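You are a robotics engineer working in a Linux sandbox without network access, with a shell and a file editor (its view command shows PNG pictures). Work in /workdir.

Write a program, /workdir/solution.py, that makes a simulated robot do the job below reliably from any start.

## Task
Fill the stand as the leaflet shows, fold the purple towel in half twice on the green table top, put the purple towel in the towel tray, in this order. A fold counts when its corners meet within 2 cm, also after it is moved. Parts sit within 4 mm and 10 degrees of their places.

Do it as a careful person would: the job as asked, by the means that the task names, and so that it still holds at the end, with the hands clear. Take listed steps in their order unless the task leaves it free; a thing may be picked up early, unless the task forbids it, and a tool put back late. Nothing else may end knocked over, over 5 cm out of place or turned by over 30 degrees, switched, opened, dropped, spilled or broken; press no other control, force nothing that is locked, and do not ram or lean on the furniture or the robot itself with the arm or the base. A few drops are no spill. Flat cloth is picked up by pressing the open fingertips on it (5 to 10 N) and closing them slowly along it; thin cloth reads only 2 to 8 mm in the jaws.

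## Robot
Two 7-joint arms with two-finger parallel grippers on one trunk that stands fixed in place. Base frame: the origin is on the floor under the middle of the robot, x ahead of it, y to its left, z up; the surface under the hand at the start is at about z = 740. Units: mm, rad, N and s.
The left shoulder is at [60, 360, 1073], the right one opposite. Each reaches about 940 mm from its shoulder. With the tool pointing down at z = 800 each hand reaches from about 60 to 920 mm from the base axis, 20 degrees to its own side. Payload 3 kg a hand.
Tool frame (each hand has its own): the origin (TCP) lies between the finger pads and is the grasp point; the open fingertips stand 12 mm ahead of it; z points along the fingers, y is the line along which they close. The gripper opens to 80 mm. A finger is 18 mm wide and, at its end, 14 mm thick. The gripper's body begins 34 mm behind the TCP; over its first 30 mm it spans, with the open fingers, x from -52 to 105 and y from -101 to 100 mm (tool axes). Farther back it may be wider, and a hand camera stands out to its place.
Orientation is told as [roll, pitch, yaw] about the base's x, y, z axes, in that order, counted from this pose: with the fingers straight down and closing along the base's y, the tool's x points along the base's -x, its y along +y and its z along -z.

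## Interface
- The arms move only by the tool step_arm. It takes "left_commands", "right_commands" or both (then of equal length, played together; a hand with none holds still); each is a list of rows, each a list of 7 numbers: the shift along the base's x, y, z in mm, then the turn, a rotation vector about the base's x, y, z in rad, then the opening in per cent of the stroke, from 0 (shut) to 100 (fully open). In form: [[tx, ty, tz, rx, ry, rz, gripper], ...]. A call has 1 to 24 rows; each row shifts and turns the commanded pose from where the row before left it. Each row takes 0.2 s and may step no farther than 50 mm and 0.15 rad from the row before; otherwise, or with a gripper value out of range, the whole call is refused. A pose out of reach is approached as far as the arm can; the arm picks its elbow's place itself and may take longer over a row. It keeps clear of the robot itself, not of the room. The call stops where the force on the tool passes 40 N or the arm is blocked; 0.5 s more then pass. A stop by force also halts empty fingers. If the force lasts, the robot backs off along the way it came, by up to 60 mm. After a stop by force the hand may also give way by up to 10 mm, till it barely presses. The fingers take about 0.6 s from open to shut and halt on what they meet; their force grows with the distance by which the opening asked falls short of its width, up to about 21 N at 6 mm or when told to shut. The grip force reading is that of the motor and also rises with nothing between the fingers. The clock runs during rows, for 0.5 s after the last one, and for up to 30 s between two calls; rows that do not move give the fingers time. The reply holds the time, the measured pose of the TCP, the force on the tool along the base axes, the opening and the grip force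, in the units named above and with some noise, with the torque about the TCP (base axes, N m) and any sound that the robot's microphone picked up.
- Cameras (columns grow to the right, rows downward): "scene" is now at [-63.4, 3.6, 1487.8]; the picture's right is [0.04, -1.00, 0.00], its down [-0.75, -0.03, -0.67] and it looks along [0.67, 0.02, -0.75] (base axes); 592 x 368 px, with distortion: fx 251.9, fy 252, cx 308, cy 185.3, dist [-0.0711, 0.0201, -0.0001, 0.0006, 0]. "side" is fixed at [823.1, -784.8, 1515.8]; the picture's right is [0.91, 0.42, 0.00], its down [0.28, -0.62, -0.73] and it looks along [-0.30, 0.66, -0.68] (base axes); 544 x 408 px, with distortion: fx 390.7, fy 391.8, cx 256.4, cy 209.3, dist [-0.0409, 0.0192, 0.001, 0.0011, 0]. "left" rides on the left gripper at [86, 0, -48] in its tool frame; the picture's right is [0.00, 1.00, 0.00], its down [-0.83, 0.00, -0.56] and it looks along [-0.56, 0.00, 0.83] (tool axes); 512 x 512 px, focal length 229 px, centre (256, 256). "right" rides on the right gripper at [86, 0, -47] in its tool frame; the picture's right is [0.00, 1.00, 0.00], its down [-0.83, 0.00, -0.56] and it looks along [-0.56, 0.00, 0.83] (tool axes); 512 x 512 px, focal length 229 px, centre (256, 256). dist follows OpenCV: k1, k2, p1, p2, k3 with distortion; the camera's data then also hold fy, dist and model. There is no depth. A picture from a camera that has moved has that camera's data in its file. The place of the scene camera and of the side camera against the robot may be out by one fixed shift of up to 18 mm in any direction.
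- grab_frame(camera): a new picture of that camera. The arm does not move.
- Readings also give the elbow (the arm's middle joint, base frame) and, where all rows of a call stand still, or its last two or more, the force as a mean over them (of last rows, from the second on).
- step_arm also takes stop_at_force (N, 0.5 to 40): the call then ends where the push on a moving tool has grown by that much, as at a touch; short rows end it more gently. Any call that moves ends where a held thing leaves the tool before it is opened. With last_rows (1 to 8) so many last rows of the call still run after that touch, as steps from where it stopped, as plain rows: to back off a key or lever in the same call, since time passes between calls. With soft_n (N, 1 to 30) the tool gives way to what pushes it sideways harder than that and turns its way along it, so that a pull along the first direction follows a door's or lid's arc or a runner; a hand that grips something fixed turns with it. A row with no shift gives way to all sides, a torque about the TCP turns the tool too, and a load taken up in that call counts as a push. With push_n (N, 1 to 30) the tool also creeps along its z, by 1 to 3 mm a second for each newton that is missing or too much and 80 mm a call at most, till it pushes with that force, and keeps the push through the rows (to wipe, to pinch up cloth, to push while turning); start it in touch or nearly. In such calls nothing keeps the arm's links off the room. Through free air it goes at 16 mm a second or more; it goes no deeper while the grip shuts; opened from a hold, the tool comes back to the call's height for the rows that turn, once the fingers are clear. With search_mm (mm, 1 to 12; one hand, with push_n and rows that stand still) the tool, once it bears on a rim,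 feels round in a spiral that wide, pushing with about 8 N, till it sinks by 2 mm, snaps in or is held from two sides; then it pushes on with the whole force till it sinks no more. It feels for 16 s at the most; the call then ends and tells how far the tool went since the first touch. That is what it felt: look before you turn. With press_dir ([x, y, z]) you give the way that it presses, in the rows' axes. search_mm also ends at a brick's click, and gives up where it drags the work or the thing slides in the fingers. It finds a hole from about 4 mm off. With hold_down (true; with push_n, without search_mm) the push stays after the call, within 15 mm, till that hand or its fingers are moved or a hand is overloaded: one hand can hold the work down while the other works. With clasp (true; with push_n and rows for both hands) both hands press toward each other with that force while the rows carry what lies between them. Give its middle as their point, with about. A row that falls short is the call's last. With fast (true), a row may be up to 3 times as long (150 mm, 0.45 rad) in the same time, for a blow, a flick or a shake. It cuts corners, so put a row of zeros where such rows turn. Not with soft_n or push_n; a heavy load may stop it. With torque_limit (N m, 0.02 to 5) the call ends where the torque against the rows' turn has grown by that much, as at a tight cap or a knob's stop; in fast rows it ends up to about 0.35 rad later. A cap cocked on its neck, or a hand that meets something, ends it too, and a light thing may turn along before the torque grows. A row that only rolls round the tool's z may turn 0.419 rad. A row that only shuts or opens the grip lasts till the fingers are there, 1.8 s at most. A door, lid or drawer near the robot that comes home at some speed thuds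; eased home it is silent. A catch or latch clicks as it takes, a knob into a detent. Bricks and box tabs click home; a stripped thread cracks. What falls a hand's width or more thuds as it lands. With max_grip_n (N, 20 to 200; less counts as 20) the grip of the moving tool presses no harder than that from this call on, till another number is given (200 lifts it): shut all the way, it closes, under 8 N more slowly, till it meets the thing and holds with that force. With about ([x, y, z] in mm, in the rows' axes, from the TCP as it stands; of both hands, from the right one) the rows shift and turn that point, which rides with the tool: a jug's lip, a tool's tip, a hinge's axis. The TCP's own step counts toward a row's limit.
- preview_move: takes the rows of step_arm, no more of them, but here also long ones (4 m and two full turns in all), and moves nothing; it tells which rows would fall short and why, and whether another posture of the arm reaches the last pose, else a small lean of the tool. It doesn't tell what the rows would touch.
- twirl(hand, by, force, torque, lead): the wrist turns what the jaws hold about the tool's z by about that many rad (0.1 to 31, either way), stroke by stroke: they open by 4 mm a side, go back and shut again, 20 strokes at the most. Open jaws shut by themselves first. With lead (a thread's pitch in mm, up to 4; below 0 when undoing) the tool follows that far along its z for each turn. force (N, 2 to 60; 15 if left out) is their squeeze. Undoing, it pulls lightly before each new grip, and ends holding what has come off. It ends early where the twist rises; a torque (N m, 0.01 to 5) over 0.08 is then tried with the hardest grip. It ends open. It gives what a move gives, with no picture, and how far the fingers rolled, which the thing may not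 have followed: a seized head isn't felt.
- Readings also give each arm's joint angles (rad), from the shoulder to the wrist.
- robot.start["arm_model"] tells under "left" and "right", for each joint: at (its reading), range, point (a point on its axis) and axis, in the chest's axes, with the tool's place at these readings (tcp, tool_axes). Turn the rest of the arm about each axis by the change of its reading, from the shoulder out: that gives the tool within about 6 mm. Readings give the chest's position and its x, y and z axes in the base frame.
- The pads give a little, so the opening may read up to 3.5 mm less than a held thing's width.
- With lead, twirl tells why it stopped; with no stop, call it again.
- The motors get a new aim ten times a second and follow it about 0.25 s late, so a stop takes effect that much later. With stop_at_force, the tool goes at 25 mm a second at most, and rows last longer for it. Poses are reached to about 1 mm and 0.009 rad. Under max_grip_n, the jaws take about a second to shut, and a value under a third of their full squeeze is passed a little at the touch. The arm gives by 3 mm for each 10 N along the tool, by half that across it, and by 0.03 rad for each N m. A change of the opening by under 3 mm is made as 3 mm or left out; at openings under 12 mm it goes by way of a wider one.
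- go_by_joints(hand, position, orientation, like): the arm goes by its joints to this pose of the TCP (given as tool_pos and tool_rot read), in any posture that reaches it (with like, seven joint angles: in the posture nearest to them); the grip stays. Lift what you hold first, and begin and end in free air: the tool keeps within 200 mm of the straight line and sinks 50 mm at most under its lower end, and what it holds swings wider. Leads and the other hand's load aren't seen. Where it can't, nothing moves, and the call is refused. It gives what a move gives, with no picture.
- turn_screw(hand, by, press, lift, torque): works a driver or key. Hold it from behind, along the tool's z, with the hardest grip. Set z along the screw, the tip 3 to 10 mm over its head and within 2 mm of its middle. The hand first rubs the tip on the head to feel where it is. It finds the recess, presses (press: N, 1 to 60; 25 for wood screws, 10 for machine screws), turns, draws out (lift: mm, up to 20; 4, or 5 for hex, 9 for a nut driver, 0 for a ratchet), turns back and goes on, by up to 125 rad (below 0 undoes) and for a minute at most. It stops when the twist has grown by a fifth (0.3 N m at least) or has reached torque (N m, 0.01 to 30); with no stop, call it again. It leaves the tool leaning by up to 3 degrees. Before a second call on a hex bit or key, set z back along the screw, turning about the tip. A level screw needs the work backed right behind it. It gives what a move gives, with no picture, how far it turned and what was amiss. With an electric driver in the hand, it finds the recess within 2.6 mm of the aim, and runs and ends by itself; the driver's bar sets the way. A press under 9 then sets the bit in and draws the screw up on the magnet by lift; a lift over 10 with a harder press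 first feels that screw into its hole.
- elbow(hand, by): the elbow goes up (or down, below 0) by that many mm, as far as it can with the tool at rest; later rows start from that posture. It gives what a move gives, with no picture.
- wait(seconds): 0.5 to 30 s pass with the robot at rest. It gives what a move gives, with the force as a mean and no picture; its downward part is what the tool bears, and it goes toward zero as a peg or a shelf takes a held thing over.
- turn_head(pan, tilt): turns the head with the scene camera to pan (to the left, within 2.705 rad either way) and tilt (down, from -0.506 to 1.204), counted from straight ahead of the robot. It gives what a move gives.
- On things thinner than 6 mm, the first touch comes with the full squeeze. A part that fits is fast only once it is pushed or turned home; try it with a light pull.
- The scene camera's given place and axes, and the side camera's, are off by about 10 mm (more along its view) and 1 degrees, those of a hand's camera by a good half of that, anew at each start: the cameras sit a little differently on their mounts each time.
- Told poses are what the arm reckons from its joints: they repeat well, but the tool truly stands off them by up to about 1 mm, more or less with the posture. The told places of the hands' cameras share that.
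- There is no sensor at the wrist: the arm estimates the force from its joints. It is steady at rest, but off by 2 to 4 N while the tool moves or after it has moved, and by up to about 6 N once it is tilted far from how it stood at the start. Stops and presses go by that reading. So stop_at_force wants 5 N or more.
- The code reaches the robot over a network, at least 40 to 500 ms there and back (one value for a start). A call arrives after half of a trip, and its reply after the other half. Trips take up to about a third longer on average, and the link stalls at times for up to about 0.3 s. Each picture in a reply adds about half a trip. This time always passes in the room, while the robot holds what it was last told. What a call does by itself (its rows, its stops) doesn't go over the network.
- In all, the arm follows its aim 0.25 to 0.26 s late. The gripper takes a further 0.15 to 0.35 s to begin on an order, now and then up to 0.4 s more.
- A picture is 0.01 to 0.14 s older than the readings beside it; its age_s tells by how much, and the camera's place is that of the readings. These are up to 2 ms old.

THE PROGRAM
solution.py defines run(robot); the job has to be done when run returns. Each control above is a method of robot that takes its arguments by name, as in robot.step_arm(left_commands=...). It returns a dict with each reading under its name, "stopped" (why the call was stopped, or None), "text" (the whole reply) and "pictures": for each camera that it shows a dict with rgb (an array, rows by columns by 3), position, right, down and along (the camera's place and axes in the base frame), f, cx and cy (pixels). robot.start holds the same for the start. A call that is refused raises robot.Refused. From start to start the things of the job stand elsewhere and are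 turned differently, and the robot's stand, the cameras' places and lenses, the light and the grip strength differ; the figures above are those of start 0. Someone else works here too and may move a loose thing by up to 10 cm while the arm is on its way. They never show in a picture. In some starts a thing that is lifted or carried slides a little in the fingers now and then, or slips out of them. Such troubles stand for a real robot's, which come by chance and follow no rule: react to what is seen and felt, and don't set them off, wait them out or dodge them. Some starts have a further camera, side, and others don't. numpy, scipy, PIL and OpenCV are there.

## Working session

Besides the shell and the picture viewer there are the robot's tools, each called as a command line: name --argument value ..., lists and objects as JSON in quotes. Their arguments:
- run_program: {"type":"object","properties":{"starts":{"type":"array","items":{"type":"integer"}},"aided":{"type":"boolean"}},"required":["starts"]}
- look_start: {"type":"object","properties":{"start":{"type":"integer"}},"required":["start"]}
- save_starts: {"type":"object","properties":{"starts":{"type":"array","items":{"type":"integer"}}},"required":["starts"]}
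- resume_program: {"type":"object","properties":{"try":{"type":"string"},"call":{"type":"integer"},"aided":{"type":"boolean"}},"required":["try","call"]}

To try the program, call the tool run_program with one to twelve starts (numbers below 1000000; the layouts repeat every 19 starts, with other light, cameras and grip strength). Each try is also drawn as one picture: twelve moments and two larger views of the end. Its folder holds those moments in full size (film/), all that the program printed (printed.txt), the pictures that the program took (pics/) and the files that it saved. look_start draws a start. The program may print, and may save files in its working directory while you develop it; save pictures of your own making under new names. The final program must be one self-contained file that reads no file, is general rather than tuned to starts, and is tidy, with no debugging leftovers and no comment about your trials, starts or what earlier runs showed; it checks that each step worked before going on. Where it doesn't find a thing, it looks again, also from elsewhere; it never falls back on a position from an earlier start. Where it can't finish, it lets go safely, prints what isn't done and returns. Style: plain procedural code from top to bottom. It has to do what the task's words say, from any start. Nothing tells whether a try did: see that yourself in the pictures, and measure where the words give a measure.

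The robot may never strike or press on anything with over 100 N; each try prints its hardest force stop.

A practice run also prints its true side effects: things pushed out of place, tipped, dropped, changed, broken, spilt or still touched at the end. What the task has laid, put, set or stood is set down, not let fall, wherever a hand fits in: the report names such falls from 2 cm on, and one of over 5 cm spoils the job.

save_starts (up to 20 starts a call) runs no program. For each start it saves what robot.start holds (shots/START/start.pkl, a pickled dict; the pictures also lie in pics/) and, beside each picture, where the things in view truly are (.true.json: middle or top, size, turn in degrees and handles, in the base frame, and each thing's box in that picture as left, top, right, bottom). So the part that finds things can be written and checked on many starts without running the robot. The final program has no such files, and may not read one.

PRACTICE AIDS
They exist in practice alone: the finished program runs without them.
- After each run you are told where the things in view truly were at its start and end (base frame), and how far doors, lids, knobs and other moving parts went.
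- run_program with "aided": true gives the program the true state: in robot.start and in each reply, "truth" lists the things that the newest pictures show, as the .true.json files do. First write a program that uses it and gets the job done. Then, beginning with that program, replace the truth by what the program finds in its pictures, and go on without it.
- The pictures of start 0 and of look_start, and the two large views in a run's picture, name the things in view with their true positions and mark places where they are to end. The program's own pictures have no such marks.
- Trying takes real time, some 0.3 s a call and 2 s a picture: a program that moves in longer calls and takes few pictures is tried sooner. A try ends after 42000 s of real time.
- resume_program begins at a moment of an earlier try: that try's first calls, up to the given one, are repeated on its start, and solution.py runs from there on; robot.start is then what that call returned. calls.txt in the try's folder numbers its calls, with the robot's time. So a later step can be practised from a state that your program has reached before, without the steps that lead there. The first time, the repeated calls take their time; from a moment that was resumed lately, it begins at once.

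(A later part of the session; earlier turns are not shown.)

```bash
cd /workdir && cat src/p3_stand.py
```

```text
# ---------------------------------------------------------------- the table and what is on it

SURVEYS = (((380, 330), (560, 210)), ((340, 480), (480, 300), (640, 200)), ((420, 220), (600, 400)))


def survey(bot, spots):
    """Pictures of the whole table, from both hands."""
    views = []
    for x, y in spots:
        travel(bot, {hand: pose_at((x, y * SIDE[hand]), 1130, 0.0, 0.15) for hand in HANDS}, opening=STROKE)
        views += [look(bot, hand) for hand in HANDS]
    return views


def find_table(views):
    """The lowest and highest x and y of the green top."""
    xs, ys = np.arange(100, 1100, 8), np.arange(-1000, 1000, 8)
    spots = at_height(lattice(xs, ys), TABLE)
    green = np.any([colours_at(view, spots) == GREEN for view in views], axis=0).reshape(len(xs), len(ys))
    green = cv2.morphologyEx(green.astype(np.uint8), cv2.MORPH_OPEN, np.ones((5, 5), np.uint8))
    top = spots[largest_patch(green).ravel(), :2]
    return np.percentile(top, [0.1, 99.9], axis=0) if len(top) else None


def largest_patch(mask):
    count, labels, stats, _ = cv2.connectedComponentsWithStats(mask.astype(np.uint8))
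    return labels == 1 + np.argmax(stats[1:, cv2.CC_STAT_AREA]) if count > 1 else labels > 0


def inside(spots, place, half_x, half_y):
    """Which spots lie in a rectangle about the place."""
    return np.all(np.abs(turned(spots - place[:2], -place[2])) < (half_x, half_y), axis=-1)


def table_spots(scene, spacing, margin=0.0):
    (x0, y0), (x1, y1) = scene.table
    return lattice(np.arange(x0 + margin, x1 - margin, spacing), np.arange(y0 + margin, y1 - margin, spacing))


def open_spots(scene, spacing, margin=0.0):
    """Spots of the table off the stand, the tray and the leaflet."""
    spots = table_spots(scene, spacing, margin)
    behind_edge = placed([150, 0], scene.leaflet.place)
    return spots[~(inside(spots, scene.stand.place, 64 + margin, 98 + margin)
                   | inside(spots, scene.tray.place, 110 + margin, 150 + margin)
                   | inside(spots, np.r_[behind_edge, scene.leaflet.place[2]], 150 + margin, 210 + margin))]


def find_furnishings(scene, views):
    """Note where the table, the stand, the tray and the leaflet are; tells whether all were seen."""
    scene.table = find_table(views)
    if scene.table is None:
        return False
    spots = table_spots(scene, 10)
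    for thing, least, size in ((scene.tray, 0.75, (130, 170)), (scene.stand, 0.7, (70, 100)),
                               (scene.leaflet, 0.7, (0, 0))):
        thing.place, score = find(views, thing.look, spots, 10)
        if score < least:
            return False
        spots = spots[~inside(spots, thing.place, *size)]
    return True


def find_loose_parts(scene, views):
    """Note roughly where the parts are that aren't in the stand yet."""
    for view in views:
        points = table_points(view)
        view.colour[np.any((points < scene.table[0] + 12) | (points > scene.table[1] - 12), axis=-1)] = 0
        for thing in (scene.leaflet, scene.tray):
            hull = placed(thing.hull, thing.place)
            pixels = project(view, hull[(hull - view.origin) @ view.axes[2] > 50])
            if len(pixels):
                cv2.fillConvexPoly(view.colour, cv2.convexHull(pixels.astype(np.int32)), 0)
    spots = open_spots(scene, 6, 10)
    for part in scene.parts:
        if not part.seated:
            place, score = find(views, part.hint, spots, 6)
            part.place, part.lift = place if score > 0.1 else None, 0.0
    spots = at_height(open_spots(scene, 12), TABLE + 20)
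    colours = np.array([colours_at(view, spots) for view in views])
    scene.towel = spots[2 * np.sum(colours == PURPLE, axis=0) > np.count_nonzero(colours, axis=0)]


def obstacles(scene, *without):
    """Points on the things that a hand has to keep clear of, and on the wall behind the table."""
    wall = lattice([scene.table[1, 0]], np.arange(-700, 701, 40), TABLE + np.arange(20, 341, 40))
    hulls = [(thing, thing.hull) for thing in (scene.stand, scene.tray, scene.leaflet)]
    hulls += [(part, part.stance.hull + [0, 0, part.lift]) for part in scene.parts]
    return np.vstack([wall] + [placed(hull, thing.place) for thing, hull in hulls
                               if thing.place is not None and not any(thing is other for other in without)])


def clearance(pose, gap, points):
    """The least distance of the hand from the points; below 0 where they meet."""
    local = (points - pose[:3]) @ tool_axes(pose)
    local[:, 1] = np.abs(local[:, 1])
    boxes = np.array([[(-9, gap / 2, -6), (9, gap / 2 + 16, 12)], [(-11, gap / 2, -34), (11, gap / 2 + 25, -6)],
                      [(-26, -103, -110), (26, 103, -34)], [(-54, -19, -100), (110, 19, -42)],
                      [(-46, -98, -156), (46, 98, -100)], [(-70, -70, -280), (70, 70, -150)]])
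    beyond = np.maximum(boxes[:, :1] - local, local - boxes[:, 1:])
    return (np.linalg.norm(np.maximum(beyond, 0), axis=2) + np.minimum(beyond.max(axis=2), 0)).min(initial=np.inf)


def can_take(hand, pose):
    """Whether the pose lies within the hand's reach and the turn of its wrist."""
    return reach_margin(hand, pose) > 0 and abs(pose[3] - middle_yaw(hand, pose)) < 2.6


def calibration_poses(scene, hand, thing, distance):
    """Free poses from which the hand's camera sees the thing in many ways."""
    target, points = at_height(thing.place[:2], STAND_TOP), obstacles(scene)
    poses = []
    for turn, pitch, nearer in ((1.7, 0.4, 0.92), (0.8, 0.0, 1.0), (0.0, 0.55, 0.83), (-0.8, 0.0, 1.0),
                                (-1.6, 0.55, 0.72), (-2.3, 0.1, 1.0)):
        yaw = middle_yaw(hand, target) + SIDE[hand] * turn
        tries = [viewpoint(target, yaw, pitch * share, distance * (1 + (nearer - 1) * share))
                 for share in (1.0, 0.6, 0.3)]
        poses += [pose for pose in tries if can_take(hand, pose) and clearance(pose, STROKE, points) > 35
                  and pose[2] > TRAVEL - 10][:1]
    return poses


def calibrate_cameras(bot, scene):
    """Calibrate the left camera on the stand and the right one on the tray."""
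    targets = {"left": (scene.stand, 240), "right": (scene.tray, 340)}
    poses = {hand: calibration_poses(scene, hand, *target) for hand, target in targets.items()}
    views = {hand: [] for hand in targets}
    while any(poses.values()):
        goals = {hand: poses[hand].pop() for hand in poses if poses[hand]}
        travel(bot, goals, level=TABLE + 190)
        for hand in goals:
            views[hand].append(look(bot, hand))
    return all([calibrate(bot, views[hand], thing) for hand, (thing, _) in targets.items()])


def look_round(bot, scene):
    """Find everything on the table and calibrate the cameras."""
    for spots in SURVEYS:
        views = survey(bot, spots)
        if find_furnishings(scene, views):
            if calibrate_cameras(bot, scene):
                views = [correct_view(view, bot.mount_error[view.hand]) for view in views]
                scene.table = find_table(views)
                scene.leaflet.place = find(views, LEAFLET.look, spots_round(scene.leaflet.place, 30, 5), 5)[0]
                find_loose_parts(scene, views)
                return
    raise Unfinished("the stand, the tray and the leaflet were not all found")


# ---------------------------------------------------------------- filling the stand

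SEAT_DEPTH = STAND_FLOOR - TABLE
CARRY_LIFT = 96.0
LEANS = (0.0, 0.14, -0.14, 0.28, -0.28, 0.52, -0.52)
VIEW_TURNS = np.array([0, 0.6, -0.6, 1.2, -1.2, 2, -2, 3])


def seat_of(scene, part):
    return np.r_[placed(part.seat, scene.stand.place), scene.stand.place[2]]


def note_place(scene, thing, place):
    """Note a thing's new place; the parts in the stand go with it."""
    thing.place = place
    for part in scene.parts:
        if part.seated:
            part.place = seat_of(scene, part)


def follow_furnishings(scene, views):
    """Note where the views show that the tray or the stand has been moved."""
    views = [SimpleNamespace(**{**vars(view), "colour": view.colour * (view.colour != PURPLE)}) for view in views]
    for thing in (scene.tray, scene.stand):
        still_there = likeness(views, thing.look, thing.place[None, :2], thing.place[2])[0]
        if still_there < 0.7:
            place, score = find(views, thing.look, spots_round(thing.place, 120, 10), 10)
            if score > max(0.75, still_there + 0.2):
                note_place(scene, thing, place)


def is_round(part):
    return len(part.stance.look.turns) == 1


def rate_holds(place, turns, grip, gap, points):
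    """The poses of the hand with this grip on a part at the place, turned in these ways, the best first.

    A grip is the hand's turn against the part, its lean, its offset and its height over the table.
    """
    grip_turn, lean, offset, height = grip
    points = points[np.linalg.norm(points[:, :2] - place[:2], axis=1) < 330]
    holds = []
    for turn in turns:
        yaw = wrist_yaw("left", place, place[2] + turn + grip_turn)
        pose = pose_at(place[:2] + offset * heading(yaw), TABLE + height, yaw, lean)
        if can_take("left", pose) and can_take("left", raised(pose, CARRY_LIFT)):
            room = clearance(pose, gap, points)
            worth = min(room, 8) + 0.2 * min(room, 20) - 0.5 * abs(yaw - middle_yaw("left", pose))
            if room > 2:
                holds.append(SimpleNamespace(worth=worth, pose=pose, place=place + [0, 0, turn]))
    return sorted(holds, key=lambda hold: -hold.worth)


def free_spot(scene, part):
    """An open place in easy reach of the left hand, turned so that the part is easy to take there.

    Places where a part was set down before come last.
    """
    spots = open_spots(scene, 20, 60)
    spots = spots[np.abs(np.linalg.norm(spots - shoulder("left")[:2], axis=1) - 480) < 140]
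    points = np.vstack([obstacles(scene, part)[::3], scene.towel])[:, :2]
    room = np.linalg.norm(spots[:, None] - points, axis=2).min(axis=1)
    uses = np.sum(np.linalg.norm(spots[:, None] - scene.used_spots, axis=2) < 70, axis=1)
    spot = spots[np.argmax(np.minimum(room, 150) - 50 * uses - 0.05 * np.linalg.norm(spots - part.place[:2], axis=1))]
    return np.r_[spot, middle_yaw("left", spot) - part.stance.holds[0][0]]


def plan_moves(scene, part, aim, holds):
    """Ways to "seat" the part, or to "tip" or "shift" it onto a free spot, the best first."""
    stance, any_turn = part.stance, ALL_ROUND[::2]
    at_pick = np.vstack([obstacles(scene, part), scene.towel[:0] if aim == "shift" else scene.towel])
    at_goal = obstacles(scene, part, scene.stand) if aim == "seat" else np.vstack([at_pick, scene.towel])
    goal = seat_of(scene, part) if aim == "seat" else free_spot(scene, part)
    goal_turns = (any_turn if is_round(part) or aim == "tip" else
                  (0.0, np.pi) if aim == "seat" else np.linspace(-1.3, 1.3, 9))
    plans = []
    for (turn, offset, width), lean in product(holds, stance.tipping[:1] if aim == "tip" else LEANS):
        height = stance.grip_height + 3 * abs(np.sin(lean))
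        grip = (turn, lean, offset, height)
        goal_grip = ((turn, stance.tipping[1], 0.0, stance.tipping[2]) if aim == "tip" else
                     (turn, lean, offset, height + SEAT_DEPTH * (aim == "seat")))
        picks = rate_holds(part.place, any_turn if is_round(part) else (0.0,), (turn, lean, offset, height + part.lift),
                           min(width + 24, STROKE), at_pick)
        puts = rate_holds(goal, goal_turns, goal_grip, min(width + 8, STROKE), at_goal) if picks else []
        plans += [SimpleNamespace(part=part, aim=aim, pick=picks[0].pose, put=put.pose, place=put.place, grip=grip,
                                  width=width, worth=picks[0].worth + put.worth - 12 * abs(lean) - 0.1 * abs(offset))
                  for put in (puts[::2] if aim == "tip" else puts[:1])]
    return sorted(plans, key=lambda plan: -plan.worth)


def neighbours(scene, part, within):
    """The other loose parts that are near this one."""
    return [other for other in scene.parts if other is not part and not other.seated and other.place is not None
            and np.linalg.norm(other.place[:2] - part.place[:2]) < within]


def choose_move(bot, scene, part):
    """The best move that the arm can follow: toward the part's seat, or else one that makes room for that."""
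    stance = part.stance
    tipping_holds = stance.holds[:2 if part.name == "soap" else 1]
    options = [(part, "tip", tipping_holds) if stance.tipping else (part, "seat", stance.holds),
               (part, "shift", stance.holds),
               *((other, "shift", other.stance.holds) for other in neighbours(scene, part, 95)),
               (part, "shift", stance.tight_holds)]
    for option in options:
        for plan in plan_moves(scene, *option)[:12]:
            over_pick, over_put = raised(plan.pick, CARRY_LIFT), raised(plan.put, CARRY_LIFT)
            if can_follow(bot, {"left": [over_pick, plan.pick, over_pick, over_put, plan.put]}):
                return plan
    raise Unfinished(f"the {part.name} is out of reach")


def camera_over(target, pose, height):
    """The pose shifted so that the camera is this high straight above the target."""
    return np.r_[target + [0, 0, height] - tool_axes(pose) @ CAMERA_IN_TOOL, pose[3:]]


def look_down(bot, scene, hand, target, yaws):
    """A picture from straight above the target, with the first of the yaws that fits; None if none does."""
    points = obstacles(scene)
    poses = [camera_over(target, pose_at(target, 0, wrist_yaw(hand, target, yaw), pitch), 135)
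             for pitch in (0.0, 0.3) for yaw in yaws]
    poses = [at_level(pose, max(pose[2], TRAVEL - 25)) for pose in poses]
    poses = [pose for pose in poses if can_take(hand, pose) and clearance(pose, STROKE, points) > 15]
    return look(bot, hand) if poses and travel(bot, {hand: poses[0]}, opening=STROKE) else None


def measure_part(view, part, reach=45):
    """Note how and exactly where the part is, near where it was last seen; tells whether it is there."""
    fits = []
    for stance in part.stances[:1] if part.seated else part.stances:
        place, score = find([view], stance.look, spots_round(part.place, reach, 3), 3, part.lift)
        agree = 0.4 * (score > 0.86)
        if stance.edges:
            place, _, agree = fit_edges(view, stance.edges, place, part.lift)
        if score > 0.68 and agree > 0.35:
            fits.append((score + agree / 3, stance, place))
    if fits:
        _, part.stance, part.place = max(fits, key=lambda fit: fit[0])
    return bool(fits)


def inspect_part(bot, scene, part, reach=45):
    """Look at the part from straight above and measure it and its neighbours; tells whether it is there."""
    for _ in range(2):
        target = at_height(part.place[:2], TABLE + part.stances[0].height + part.lift)
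        view = look_down(bot, scene, "left", target, tool_pose(bot, "left")[3] + VIEW_TURNS)
        if not (view and measure_part(view, part, reach)):
            return False
        if np.linalg.norm(part.place[:2] - target[:2]) < 15:
            break
    for other in () if part.seated else neighbours(scene, part, 110):
        measure_part(view, other, 18)
    return True


def find_mouth(bot, scene, beaker):
    """Look at both ends of the lying beaker and note the darker one as its top."""
    shades = []
    for yaw in beaker.place[2] + np.array([0, np.pi]):
        end = at_height(beaker.place[:2] + 37 * heading(yaw), TABLE + beaker.lift + 25)
        yaws = yaw + np.pi + np.array([1, -1, 0, 1.4, -1.4])
        view = look_down(bot, scene, "left", end + np.r_[105 * heading(yaw), 0], yaws)
        disc = end + turned(lattice([0], [-9, 0, 9], [-3, 4, 11]), yaw)
        shades.append(np.median(sample(view, view.tone[..., 2], disc)) if view else np.nan)
    ahead, behind = np.nan_to_num(shades, nan=-0.45)
    beaker.place[2] += np.pi * (behind < ahead)


def found_on_stand(bot, scene, part):
    """Look for the part on top of the stand and in its hollows."""
    for lift in (STAND_TOP - TABLE, SEAT_DEPTH + 3):
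        part.place, part.lift = scene.stand.place, lift
        if inspect_part(bot, scene, part, 96) and inside(part.place[:2], scene.stand.place, 64, 98):
            return True
    part.place, part.lift = None, 0.0
    return False


def locate_part(bot, scene, part):
    """Find the part anew and measure it."""
    for spots in ((), *SURVEYS):
        if spots:
            views = survey(bot, spots)
            follow_furnishings(scene, views)
            find_loose_parts(scene, views)
            park(bot, ["right"])
        if part.place is not None and inspect_part(bot, scene, part) or spots and found_on_stand(bot, scene, part):
            if part.name == "beaker" and part.stance.tipping:
                find_mouth(bot, scene, part)
            return
    raise Unfinished(f"the {part.name} was not found")


def settle(bot, hand, pose):
    """Bring the hand to the pose as exactly as it goes."""
    for _ in range(2):
        if not arrived(bot, hand, pose, 0.7):
            move(bot, {hand: pose})


def has_part(bot, plan):
    """Whether the fingers are shut on the part; after a stop they are given time to close."""
    if bot.opening["left"]:
        return False
    if bot.reply["stopped"]:
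        set_fingers(bot, ["left"], [0])
    return abs(finger_gap(bot, "left") - plan.width + 1.5) < 5


def let_go(bot, plan):
    set_fingers(bot, ["left"], [min(plan.width + 8, STROKE)] * 2)
    pose = tool_pose(bot, "left")
    move(bot, {"left": at_level(pose, max(pose[2], TRAVEL))}, step=30)


def pick_part(bot, plan):
    """Take the part, if it still is where it was measured, and lift it."""
    part = plan.part
    above = at_level(plan.pick, TABLE + part.lift + part.stance.height + 25)
    if not travel(bot, {"left": above}, opening=min(plan.width + 24, STROKE)):
        return False
    scores = likeness([look(bot, "left")], part.stance.look, spots_round(part.place, 21, 3), part.place[2], part.lift)
    if scores[len(scores) // 2] < max(0.4, 0.7 * scores.max()):
        return False
    if move(bot, {"left": plan.pick}, stop_at_force=9):
        settle(bot, "left", plan.pick)
    if tool_pose(bot, "left")[2] < plan.pick[2] + (14 if part.lift else 3):
        set_fingers(bot, ["left"], [min(plan.width + 4, STROKE), 0], max_grip_n=20)
    if has_part(bot, plan):
        move(bot, {"left": raised(plan.pick, CARRY_LIFT)}, step=30)
        part.lift = 0.0
    if has_part(bot, plan):
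        return True
    let_go(bot, plan)
    return False


def measure_stand(bot, scene, pose):
    """Look at the stand with the hand turned and raised as in the pose; tells whether it is there."""
    over = at_level(camera_over(at_height(scene.stand.place[:2], STAND_TOP), pose, 0), pose[2])
    over[:2] -= 45 * heading(pose[3])
    points = obstacles(scene)
    for share in (1.0, 0.7, 0.4, 0.0):
        goal = pose + share * (over - pose)
        if can_take("left", goal) and clearance(goal, STROKE, points) > 10:
            break
    move(bot, {"left": goal}, step=30)
    view = look(bot, "left")
    for reach in (0, 130):
        place = find([view], STAND.look, spots_round(scene.stand.place, reach, 8), 8)[0] if reach else scene.stand.place
        place, _, agree = fit_edges(view, STAND.edges, place)
        if agree > 0.25:
            note_place(scene, scene.stand, place)
            return True
    return False


def insert_part(bot, scene, plan):
    """Carry the held part to its seat and set it in; tells whether it went down into it."""
    planned_for = scene.stand.place
    if not (measure_stand(bot, scene, raised(plan.put, CARRY_LIFT - SEAT_DEPTH)) and has_part(bot, plan)):
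        return False
    home = plan.put + [0, 0, 0, near_angle(scene.stand.place[2] - planned_for[2], 0.0), 0, 0]
    home[:2] = placed(turned(plan.put[:2] - planned_for[:2], -planned_for[2]), scene.stand.place)
    over_rim = raised(home, STAND_TOP - STAND_FLOOR + 17)
    move(bot, {"left": [raised(home, CARRY_LIFT - SEAT_DEPTH), over_rim]}, step=25)
    if not has_part(bot, plan):
        return False
    settle(bot, "left", over_rim)
    move(bot, {"left": raised(home, -1)}, step=4, stop_at_force=6)
    if has_part(bot, plan) and tool_pose(bot, "left")[2] > home[2] + 4:
        send(bot, {"left": [[0.0] * 7] * 4}, push_n=7, search_mm=5)
    return tool_pose(bot, "left")[2] < home[2] + 11


def set_down(bot, plan, pose):
    """Carry the held part to the pose on the table and leave it there."""
    now = tool_pose(bot, "left")
    level = max(now[2], pose[2] + CARRY_LIFT)
    if move(bot, {"left": [at_level(now, level), at_level(pose, level), raised(pose, 25)]}, step=25):
        move(bot, {"left": raised(pose, -5)}, step=5, stop_at_force=6)
    let_go(bot, plan)


def sits_in_stand(bot, scene, part):
    """Look whether the part sits in its place; before a second look the stand is measured anew."""
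    for again in (False, True):
        if again:
            measure_stand(bot, scene, at_level(tool_pose(bot, "left"), TABLE + 150))
        part.place, part.stance, part.seated, part.lift = seat_of(scene, part), part.stances[0], True, SEAT_DEPTH
        if inspect_part(bot, scene, part) and np.linalg.norm(part.place[:2] - seat_of(scene, part)[:2]) < 4:
            return True
    part.place, part.seated, part.lift = None, False, 0.0
    return False


def seat_part(bot, scene, part):
    """Put one part in its place in the stand and see that it sits there."""
    for _ in range(20):
        locate_part(bot, scene, part)
        plan = choose_move(bot, scene, part)
        if not pick_part(bot, plan):
            continue
        if plan.aim != "seat":
            set_down(bot, plan, plan.put)
            plan.part.place, scene.used_spots = plan.place, np.vstack([scene.used_spots, plan.place[:2]])
        elif insert_part(bot, scene, plan):
            let_go(bot, plan)
            if sits_in_stand(bot, scene, part):
                return
        elif has_part(bot, plan):
            aside = rate_holds(free_spot(scene, part), ALL_ROUND, plan.grip, plan.width + 8, obstacles(scene, part))
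            set_down(bot, plan, aside[0].pose if aside else plan.pick)
            part.place = aside[0].place if aside else part.place
        else:
            let_go(bot, plan)
            part.place = None
    raise Unfinished(f"the {part.name} is not in the stand")


def fill_stand(bot, scene):
    """Seat the parts in their order; those seated before are looked at once more."""
    park(bot, ["right"])
    for part in scene.parts:
        if not (part.seated and sits_in_stand(bot, scene, part)):
            seat_part(bot, scene, part)
```

```bash
cd /workdir && sed -n 115,156p src/p4_spread.py; grep -n "STRIP\|FOLD_GAP" src/p*.py; awk 'length>120{print FILENAME":"FNR": "length}' src/p*.py; cat pk.py | head -60
```

```text
        goals = {hand: within_reach(hand, pose_at(spots[hand], 1110, 0.0, 0.3)) for hand in HANDS}
        if not travel(bot, goals, opening=STROKE):
            park(bot, HANDS)
            travel(bot, goals, opening=STROKE)
        views += [look(bot, hand) for hand in HANDS]
        towel = towel_shape(scene, views, z)
        scene.towel = at_height(towel.cloth[::40], TABLE + 10) if towel else np.zeros((0, 3))
        if towel and towel.whole:
            follow_furnishings(scene, views)
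            return towel
    raise Unfinished("the towel was not found")


# ---------------------------------------------------------------- handling cloth

TOUCH = TABLE + 15
PINCH_GAP = 42.0
FOLD_GAP = 50.0
CLOSING_STEP = 3.6
HEM = PINCH_GAP / 2 + 10
INSET = 22.0
LEAN, STEEP_LEAN = 0.28, 0.44
STILL = np.zeros(2)


def holding(bot):
    """The hands that have something between their shut fingers."""
    return [hand for hand in HANDS if not bot.opening[hand] and finger_gap(bot, hand) > 1.2]


def pinch(bot, poses, gap=PINCH_GAP, inward=STILL):
    """Press the open fingertips on the cloth and close them along it; the one that lies inward stays in place."""
    if not travel(bot, {hand: raised(pose, 25) for hand, pose in poses.items()}, opening=gap):
        return
    move(bot, poses, step=5, stop_at_force=7, max_grip_n=200)
    set_fingers(bot, poses, [gap] * 5, push_n=8)
    while gap > 0 and not set_fingers(bot, poses, [*np.arange(gap - CLOSING_STEP, 5, -CLOSING_STEP), 0],
                                      inward * CLOSING_STEP / 2, push_n=8):
        gap = min(gap - 2 * CLOSING_STEP, max(finger_gap(bot, hand) for hand in poses))
    set_fingers(bot, poses, [0])


src/p4_spread.py:5:STRIP, PACKET = (136.0, 453.0), (138.0, 228.0)
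src/p4_spread.py:132:FOLD_GAP = 50.0
src/p4_spread.py:412:    return next((poses for poses in tries if hands_fit(poses, obstacles(scene), 6, FOLD_GAP)), None)
src/p5_fold.py:13:    for folds, size in ((1, STRIP), (2, PACKET)):
src/p5_fold.py:111:               for half in (STRIP[1] / 2 + 14, STRIP[1] / 2) for side in np.outer([-1.5, 1.5], heading(mat[2]))):
src/p5_fold.py:124:    mat = choose_mat(scene, *STRIP, STRIP[1], lambda mat, points: (
src/p5_fold.py:132:        pinch(bot, plan[0], FOLD_GAP)
src/p4_spread.py:354: 122
src/p4_spread.py:356: 122
src/p5_fold.py:49: 121
src/p5_fold.py:102: 127
# packet data in the stack's own frame: rows A2,B2,B1,A1 ; columns across, along
import re,glob,numpy as np
from scipy.spatial.distance import pdist
def load(runs):
    out=[]
    for run in runs:
      for f in sorted(glob.glob(f'runs/{run}_start*/log.txt')):
        stage=None; cur=None
        for l in open(f):
            m=re.match(r'\[(\d+)\] (\d+)/\d+\s+(.*)',l)
            if not m: continue
            n,t,s=m.groups(); s=re.sub(r'\s+',' ',s)
            if re.match('> (fold_l|fold_c|carry)',s): stage=s.split()[1][:6]; gaps=[]; n0=int(n)
            if stage and s.startswith('. '):
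                g=re.findall(r' g([\d.]+)',s); gaps+=[float(g[-1])] if g and float(g[-1])<25 else []
            if s.startswith('TOWEL'): C=np.array(eval(s[6:s.index(']]')+2]),float)
            if s.startswith('rect') and stage:
                v=[float(x) for x in re.findall(r'-?\d+\.?\d*(?:e[-+]\d+)?',s)]; a=v[2]; R=np.array([[np.cos(a),-np.sin(a)],[np.sin(a),np.cos(a)]])
                L=(C[:,:2]-v[:2])@R; o=np.argsort(-C[:,2],kind='stable')
                if stage=='fold_l': cur=dict(name=f.split('/')[1].replace('_start',':'),strip=v[3:6],g1=gaps,SL=L,SZ=C[:,2])
                elif cur is not None and gaps:
                    A=L*np.sign(L.mean(axis=0))
                    if stage=='fold_c': cur.update(order=o,table=A[o],g2=(gaps[0],gaps[-1]),n2=n0,z=C[o,2]-740); out.append(cur)
                    elif 'order' in cur: cur.update(tray=A[cur['order']],g3=(gaps[0],gaps[-1]),n3=n0)
                stage=None
    return out
if __name__=='__main__':
    np.set_printoptions(precision=1,suppress=True,linewidth=200)
    D=load(['047','049','050'])
    good=[d for d in D if pdist(d['table']).max()<30 and abs(d['strip'][1]-455)<7.5 and tuple(d['order']) in ((3,2,1,0),(0,1,2,3),(1,0,3,2),(2,3,0,1))]
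    T=np.array([d['table']-d['table'][2] for d in good]); print(len(D),len(good)); print('table rel B1\n',T.mean(0).T,'\n',T.std(0).T)
    S=np.array([(d['tray']-d['table'])-(d['tray']-d['table'])[2] for d in good if 'tray' in d and pdist(d['tray']).max()<30]); print(len(S),'carry shift\n',S.mean(0).T,'\n',S.std(0).T)
    for d in sorted(good,key=lambda d:d['g2'][1]):
        t=d['table']; L,Z=d['SL'],d['SZ']; o=d['order']; s2=np.abs(L[o[1]])-np.abs(L[o[0]])
        print(d['name'],d['g2'],'len',round(d['strip'][1]),'stripB2-A2',s2,'B2-A2',t[1]-t[0],'change',t[1]-t[0]-s2,'B1-A1',t[2]-t[3],'B2-B1',t[1]-t[2],'z',d['z'][:2])
```

```bash
cd /workdir && python3 pk.py 2>&1 | head -70; ls runs | tail -14; ls runs/050_start208; head -30 runs/050_start208/calls.txt; ls runs/050_start208/pics | head
```

```text
48 37
table rel B1
 [[ -6.1  -0.6   0.  -10.2]
 [-13.3  -1.7   0.   -7.4]] 
 [[6.4 5.2 0.  6.9]
 [5.  4.4 0.  4. ]]
28 carry shift
 [[ 1.2  0.8  0.   7.9]
 [-0.4 -1.3  0.  -7. ]] 
 [[3.2 2.3 0.  3.5]
 [3.2 2.1 0.  2.9]]
049:110 (8.5, 4.5) len 455 stripB2-A2 [11.1 -5.9] B2-A2 [15.9 18.2] change [ 4.9 24.1] B1-A1 [16.4  7.2] B2-B1 [-6.1 -1.7] z [24. 15.]
050:203 (8.4, 4.9) len 457 stripB2-A2 [ 6.1 -5.9] B2-A2 [13.4 20.1] change [ 7.4 26. ] B1-A1 [12.3  4.1] B2-B1 [-5.8  2.4] z [23. 21.]
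050:204 (8.4, 5.1) len 459 stripB2-A2 [ 11. -10.] B2-A2 [ 8.6 19.8] change [-2.4 29.8] B1-A1 [13.3  9.6] B2-B1 [-2.1 -4.9] z [23. 18.]
050:208 (7.5, 5.1) len 461 stripB2-A2 [  7.2 -10.9] B2-A2 [ 3.3 17.7] change [-3.9 28.6] B1-A1 [-2.2 14.4] B2-B1 [7.6 4.1] z [24. 11.]
050:207 (8.9, 5.2) len 460 stripB2-A2 [ 5.2 -7.9] B2-A2 [ 6.1 15.6] change [ 0.9 23.5] B1-A1 [10.5  6.3] B2-B1 [-5.1 -0.6] z [23. 21.]
047:113 (9.0, 5.9) len 461 stripB2-A2 [ 9.1 -8.9] B2-A2 [4.4 8.8] change [-4.6 17.7] B1-A1 [13.5  9.3] B2-B1 [-8.1 -1.6] z [23. 15.]
047:112 (7.0, 6.2) len 456 stripB2-A2 [ 0.2 -4. ] B2-A2 [ 2.  11.9] change [ 1.8 15.9] B1-A1 [14.4  3.9] B2-B1 [-2.   0.2] z [24. 16.]
049:119 (9.4, 6.2) len 458 stripB2-A2 [ 6.1 -1.8] B2-A2 [ 1.6 12.9] change [-4.4 14.8] B1-A1 [13.1  2.3] B2-B1 [-8.8  4.4] z [24. 17.]
050:202 (9.8, 6.2) len 458 stripB2-A2 [10.7 -8.1] B2-A2 [ 5.9 15. ] change [-4.8 23.1] B1-A1 [12.2  7.2] B2-B1 [-0.2 -1. ] z [22. 17.]
050:209 (6.9, 6.2) len 461 stripB2-A2 [  6.3 -15.9] B2-A2 [7.2 2.6] change [ 0.8 18.5] B1-A1 [-3.3 11.2] B2-B1 [ 6.8 -3.4] z [23. 17.]
050:207 (7.4, 6.3) len 462 stripB2-A2 [ 10.1 -11.9] B2-A2 [7.4 8.6] change [-2.7 20.5] B1-A1 [11.5 10.4] B2-B1 [-0.1 -3. ] z [25. 14.]
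050:203 (11.9, 6.4) len 460 stripB2-A2 [ 6.2 -8.9] B2-A2 [ 4.7 11.7] change [-1.5 20.6] B1-A1 [6.4 6.6] B2-B1 [-1.1 -0.9] z [25. 18.]
047:105 (9.2, 6.5) len 451 stripB2-A2 [ 9.4 -6. ] B2-A2 [ 5.9 15.4] change [-3.5 21.4] B1-A1 [19.   6.2] B2-B1 [-2.8 -0.5] z [24. 14.]
050:210 (7.7, 6.5) len 462 stripB2-A2 [  4.6 -22.9] B2-A2 [ 3.9 -3.1] change [-0.7 19.8] B1-A1 [-17.3  18.2] B2-B1 [ 14.9 -20.9] z [22.  9.]
050:211 (7.0, 6.5) len 454 stripB2-A2 [ 5.  -3.9] B2-A2 [5.6 8.6] change [ 0.6 12.6] B1-A1 [12.4  5.1] B2-B1 [-3.9  1.3] z [25. 18.]
047:107 (8.4, 6.6) len 457 stripB2-A2 [ 3.4 -7.5] B2-A2 [3.7 7.4] change [ 0.3 14.9] B1-A1 [8.4 5.3] B2-B1 [1.2 0.8] z [24. 15.]
049:115 (13.0, 6.6) len 457 stripB2-A2 [  2.2 -11.2] B2-A2 [-1.8 15.7] change [-4.  26.9] B1-A1 [3.7 4.8] B2-B1 [1.4 2.6] z [21. 20.]
050:204 (7.0, 6.6) len 462 stripB2-A2 [ 17.2 -15.8] B2-A2 [17.  -0.8] change [-0.2 15. ] B1-A1 [10.8 15.5] B2-B1 [ 6.9 -1.3] z [19. 11.]
047:105 (7.8, 6.7) len 457 stripB2-A2 [  7.3 -13.1] B2-A2 [7.9 3.4] change [ 0.6 16.4] B1-A1 [-0.7 12.2] B2-B1 [ 9.4 -5.7] z [24. 20.]
047:108 (9.0, 6.7) len 460 stripB2-A2 [-3.2 -8.9] B2-A2 [-4.7 11.1] change [-1.5 20.1] B1-A1 [12.2  7.6] B2-B1 [-7.9  4.2] z [26. 17.]
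047:107 (8.8, 6.8) len 456 stripB2-A2 [ 3.7 -8.5] B2-A2 [3.  8.5] change [-0.6 17. ] B1-A1 [12.2  8.4] B2-B1 [-1.4 -1.7] z [24. 18.]
050:201 (7.8, 6.8) len 456 stripB2-A2 [ 1.8 -7.1] B2-A2 [1.3 7.5] change [-0.5 14.6] B1-A1 [5.8 7. ] B2-B1 [ 4.2 -2.7] z [22. 16.]
047:104 (8.1, 6.9) len 461 stripB2-A2 [ 10.3 -13.8] B2-A2 [11.4  5.1] change [ 1.2 18.9] B1-A1 [4.8 9.6] B2-B1 [ 1.8 -3.2] z [26. 12.]
047:100 (8.5, 7.0) len 458 stripB2-A2 [  4. -12.] B2-A2 [6.3 7.8] change [ 2.3 19.8] B1-A1 [19.4  9.2] B2-B1 [ 1.8 -5.1] z [27.  8.]
050:202 (9.8, 7.0) len 452 stripB2-A2 [ 8.  -4.6] B2-A2 [ 3.4 14.6] change [-4.5 19.3] B1-A1 [15.5  4.6] B2-B1 [-3.4 -1.3] z [24. 16.]
050:202 (8.2, 7.0) len 456 stripB2-A2 [ 3.6 -9.6] B2-A2 [11.8 16.9] change [ 8.2 26.5] B1-A1 [15.8  6.9] B2-B1 [-3.6 -2.3] z [24. 16.]
050:206 (8.2, 7.0) len 461 stripB2-A2 [  6.2 -11.9] B2-A2 [6.3 5.6] change [ 0.1 17.5] B1-A1 [ 8.6 10.5] B2-B1 [ 0.8 -3.1] z [22. 15.]
050:210 (9.2, 7.0) len 452 stripB2-A2 [ 5.9 -7.4] B2-A2 [-0.3 14.6] change [-6.2 21.9] B1-A1 [10.8  2.3] B2-B1 [ 0.3 -1. ] z [24. 14.]
047:112 (10.0, 7.2) len 455 stripB2-A2 [ 4. -5.] B2-A2 [-1.5 16.1] change [-5.6 21. ] B1-A1 [14.   0.6] B2-B1 [-8.   1.2] z [28. 15.]
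047:102 (12.6, 7.3) len 450 stripB2-A2 [ 3.1 -2.7] B2-A2 [ 1.5 11.6] change [-1.6 14.2] B1-A1 [13.6 -0.6] B2-B1 [ 0.2 -1.4] z [20. 16.]
047:108 (11.8, 7.6) len 457 stripB2-A2 [ 6.  -1.9] B2-A2 [-1.2 19. ] change [-7.2 20.9] B1-A1 [16.   1.2] B2-B1 [-7.   2.9] z [26. 16.]
050:200 (12.2, 7.8) len 458 stripB2-A2 [ 6.6 -9. ] B2-A2 [ 3.  15.5] change [-3.6 24.6] B1-A1 [13.3  7.4] B2-B1 [-3.5  2. ] z [21. 15.]
049:109 (10.7, 9.0) len 459 stripB2-A2 [10. -8.] B2-A2 [ 6.6 12.7] change [-3.4 20.7] B1-A1 [14.5  9.3] B2-B1 [-1.3 -5.9] z [23. 16.]
050:205 (13.6, 9.0) len 455 stripB2-A2 [ 7.2 -8.9] B2-A2 [ 4.8 10.7] change [-2.4 19.6] B1-A1 [8.5 6.4] B2-B1 [-3.3 -3.8] z [24. 18.]
050:206 (9.6, 9.2) len 462 stripB2-A2 [14.2 -9.7] B2-A2 [10.9 15.4] change [-3.3 25.1] B1-A1 [13.6 10.2] B2-B1 [-1.2 -2.9] z [22. 20.]
050:204 (13.2, 11.2) len 459 stripB2-A2 [  7. -13.] B2-A2 [ 9.9 14.4] change [ 2.9 27.4] B1-A1 [12.6 10.3] B2-B1 [ 1.5 -9.1] z [23. 19.]
047:100 (13.7, 12.8) len 455 stripB2-A2 [ 4.9 -5. ] B2-A2 [ 6.3 10.8] change [ 1.4 15.9] B1-A1 [11.1  2.7] B2-B1 [ 6.  -1.2] z [24. 11.]
049_start119
049_start121
050_start200
050_start201
050_start202
050_start203
050_start204
050_start205
050_start206
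050_start207
050_start208
050_start209
050_start210
050_start211
calls.txt
film
film.png
log.txt
pics
pics.pkl
printed.txt
solution.py
1 2.5 s step_arm
2 2.6 s grab_frame
3 2.9 s grab_frame
4 5.2 s step_arm
5 5.3 s grab_frame
6 5.6 s grab_frame
7 18.1 s step_arm
8 19.6 s step_arm
9 19.7 s grab_frame
10 19.9 s grab_frame
11 22.7 s step_arm
12 22.8 s grab_frame
13 23.1 s grab_frame
14 26.1 s step_arm
15 26.2 s grab_frame
16 26.5 s grab_frame
17 29.4 s step_arm
18 29.6 s grab_frame
19 29.9 s grab_frame
20 32.8 s step_arm
21 33.0 s grab_frame
22 33.2 s grab_frame
23 36.2 s step_arm
24 36.4 s grab_frame
25 36.6 s grab_frame
26 43.4 s step_arm
27 45.4 s step_arm
28 45.6 s grab_frame
29 46.1 s preview_move
30 50.6 s step_arm
000_left.json
000_left.png
000_right.json
000_right.png
000_scene.json
000_scene.png
000_side.json
000_side.png
002_left.json
002_left.png
```

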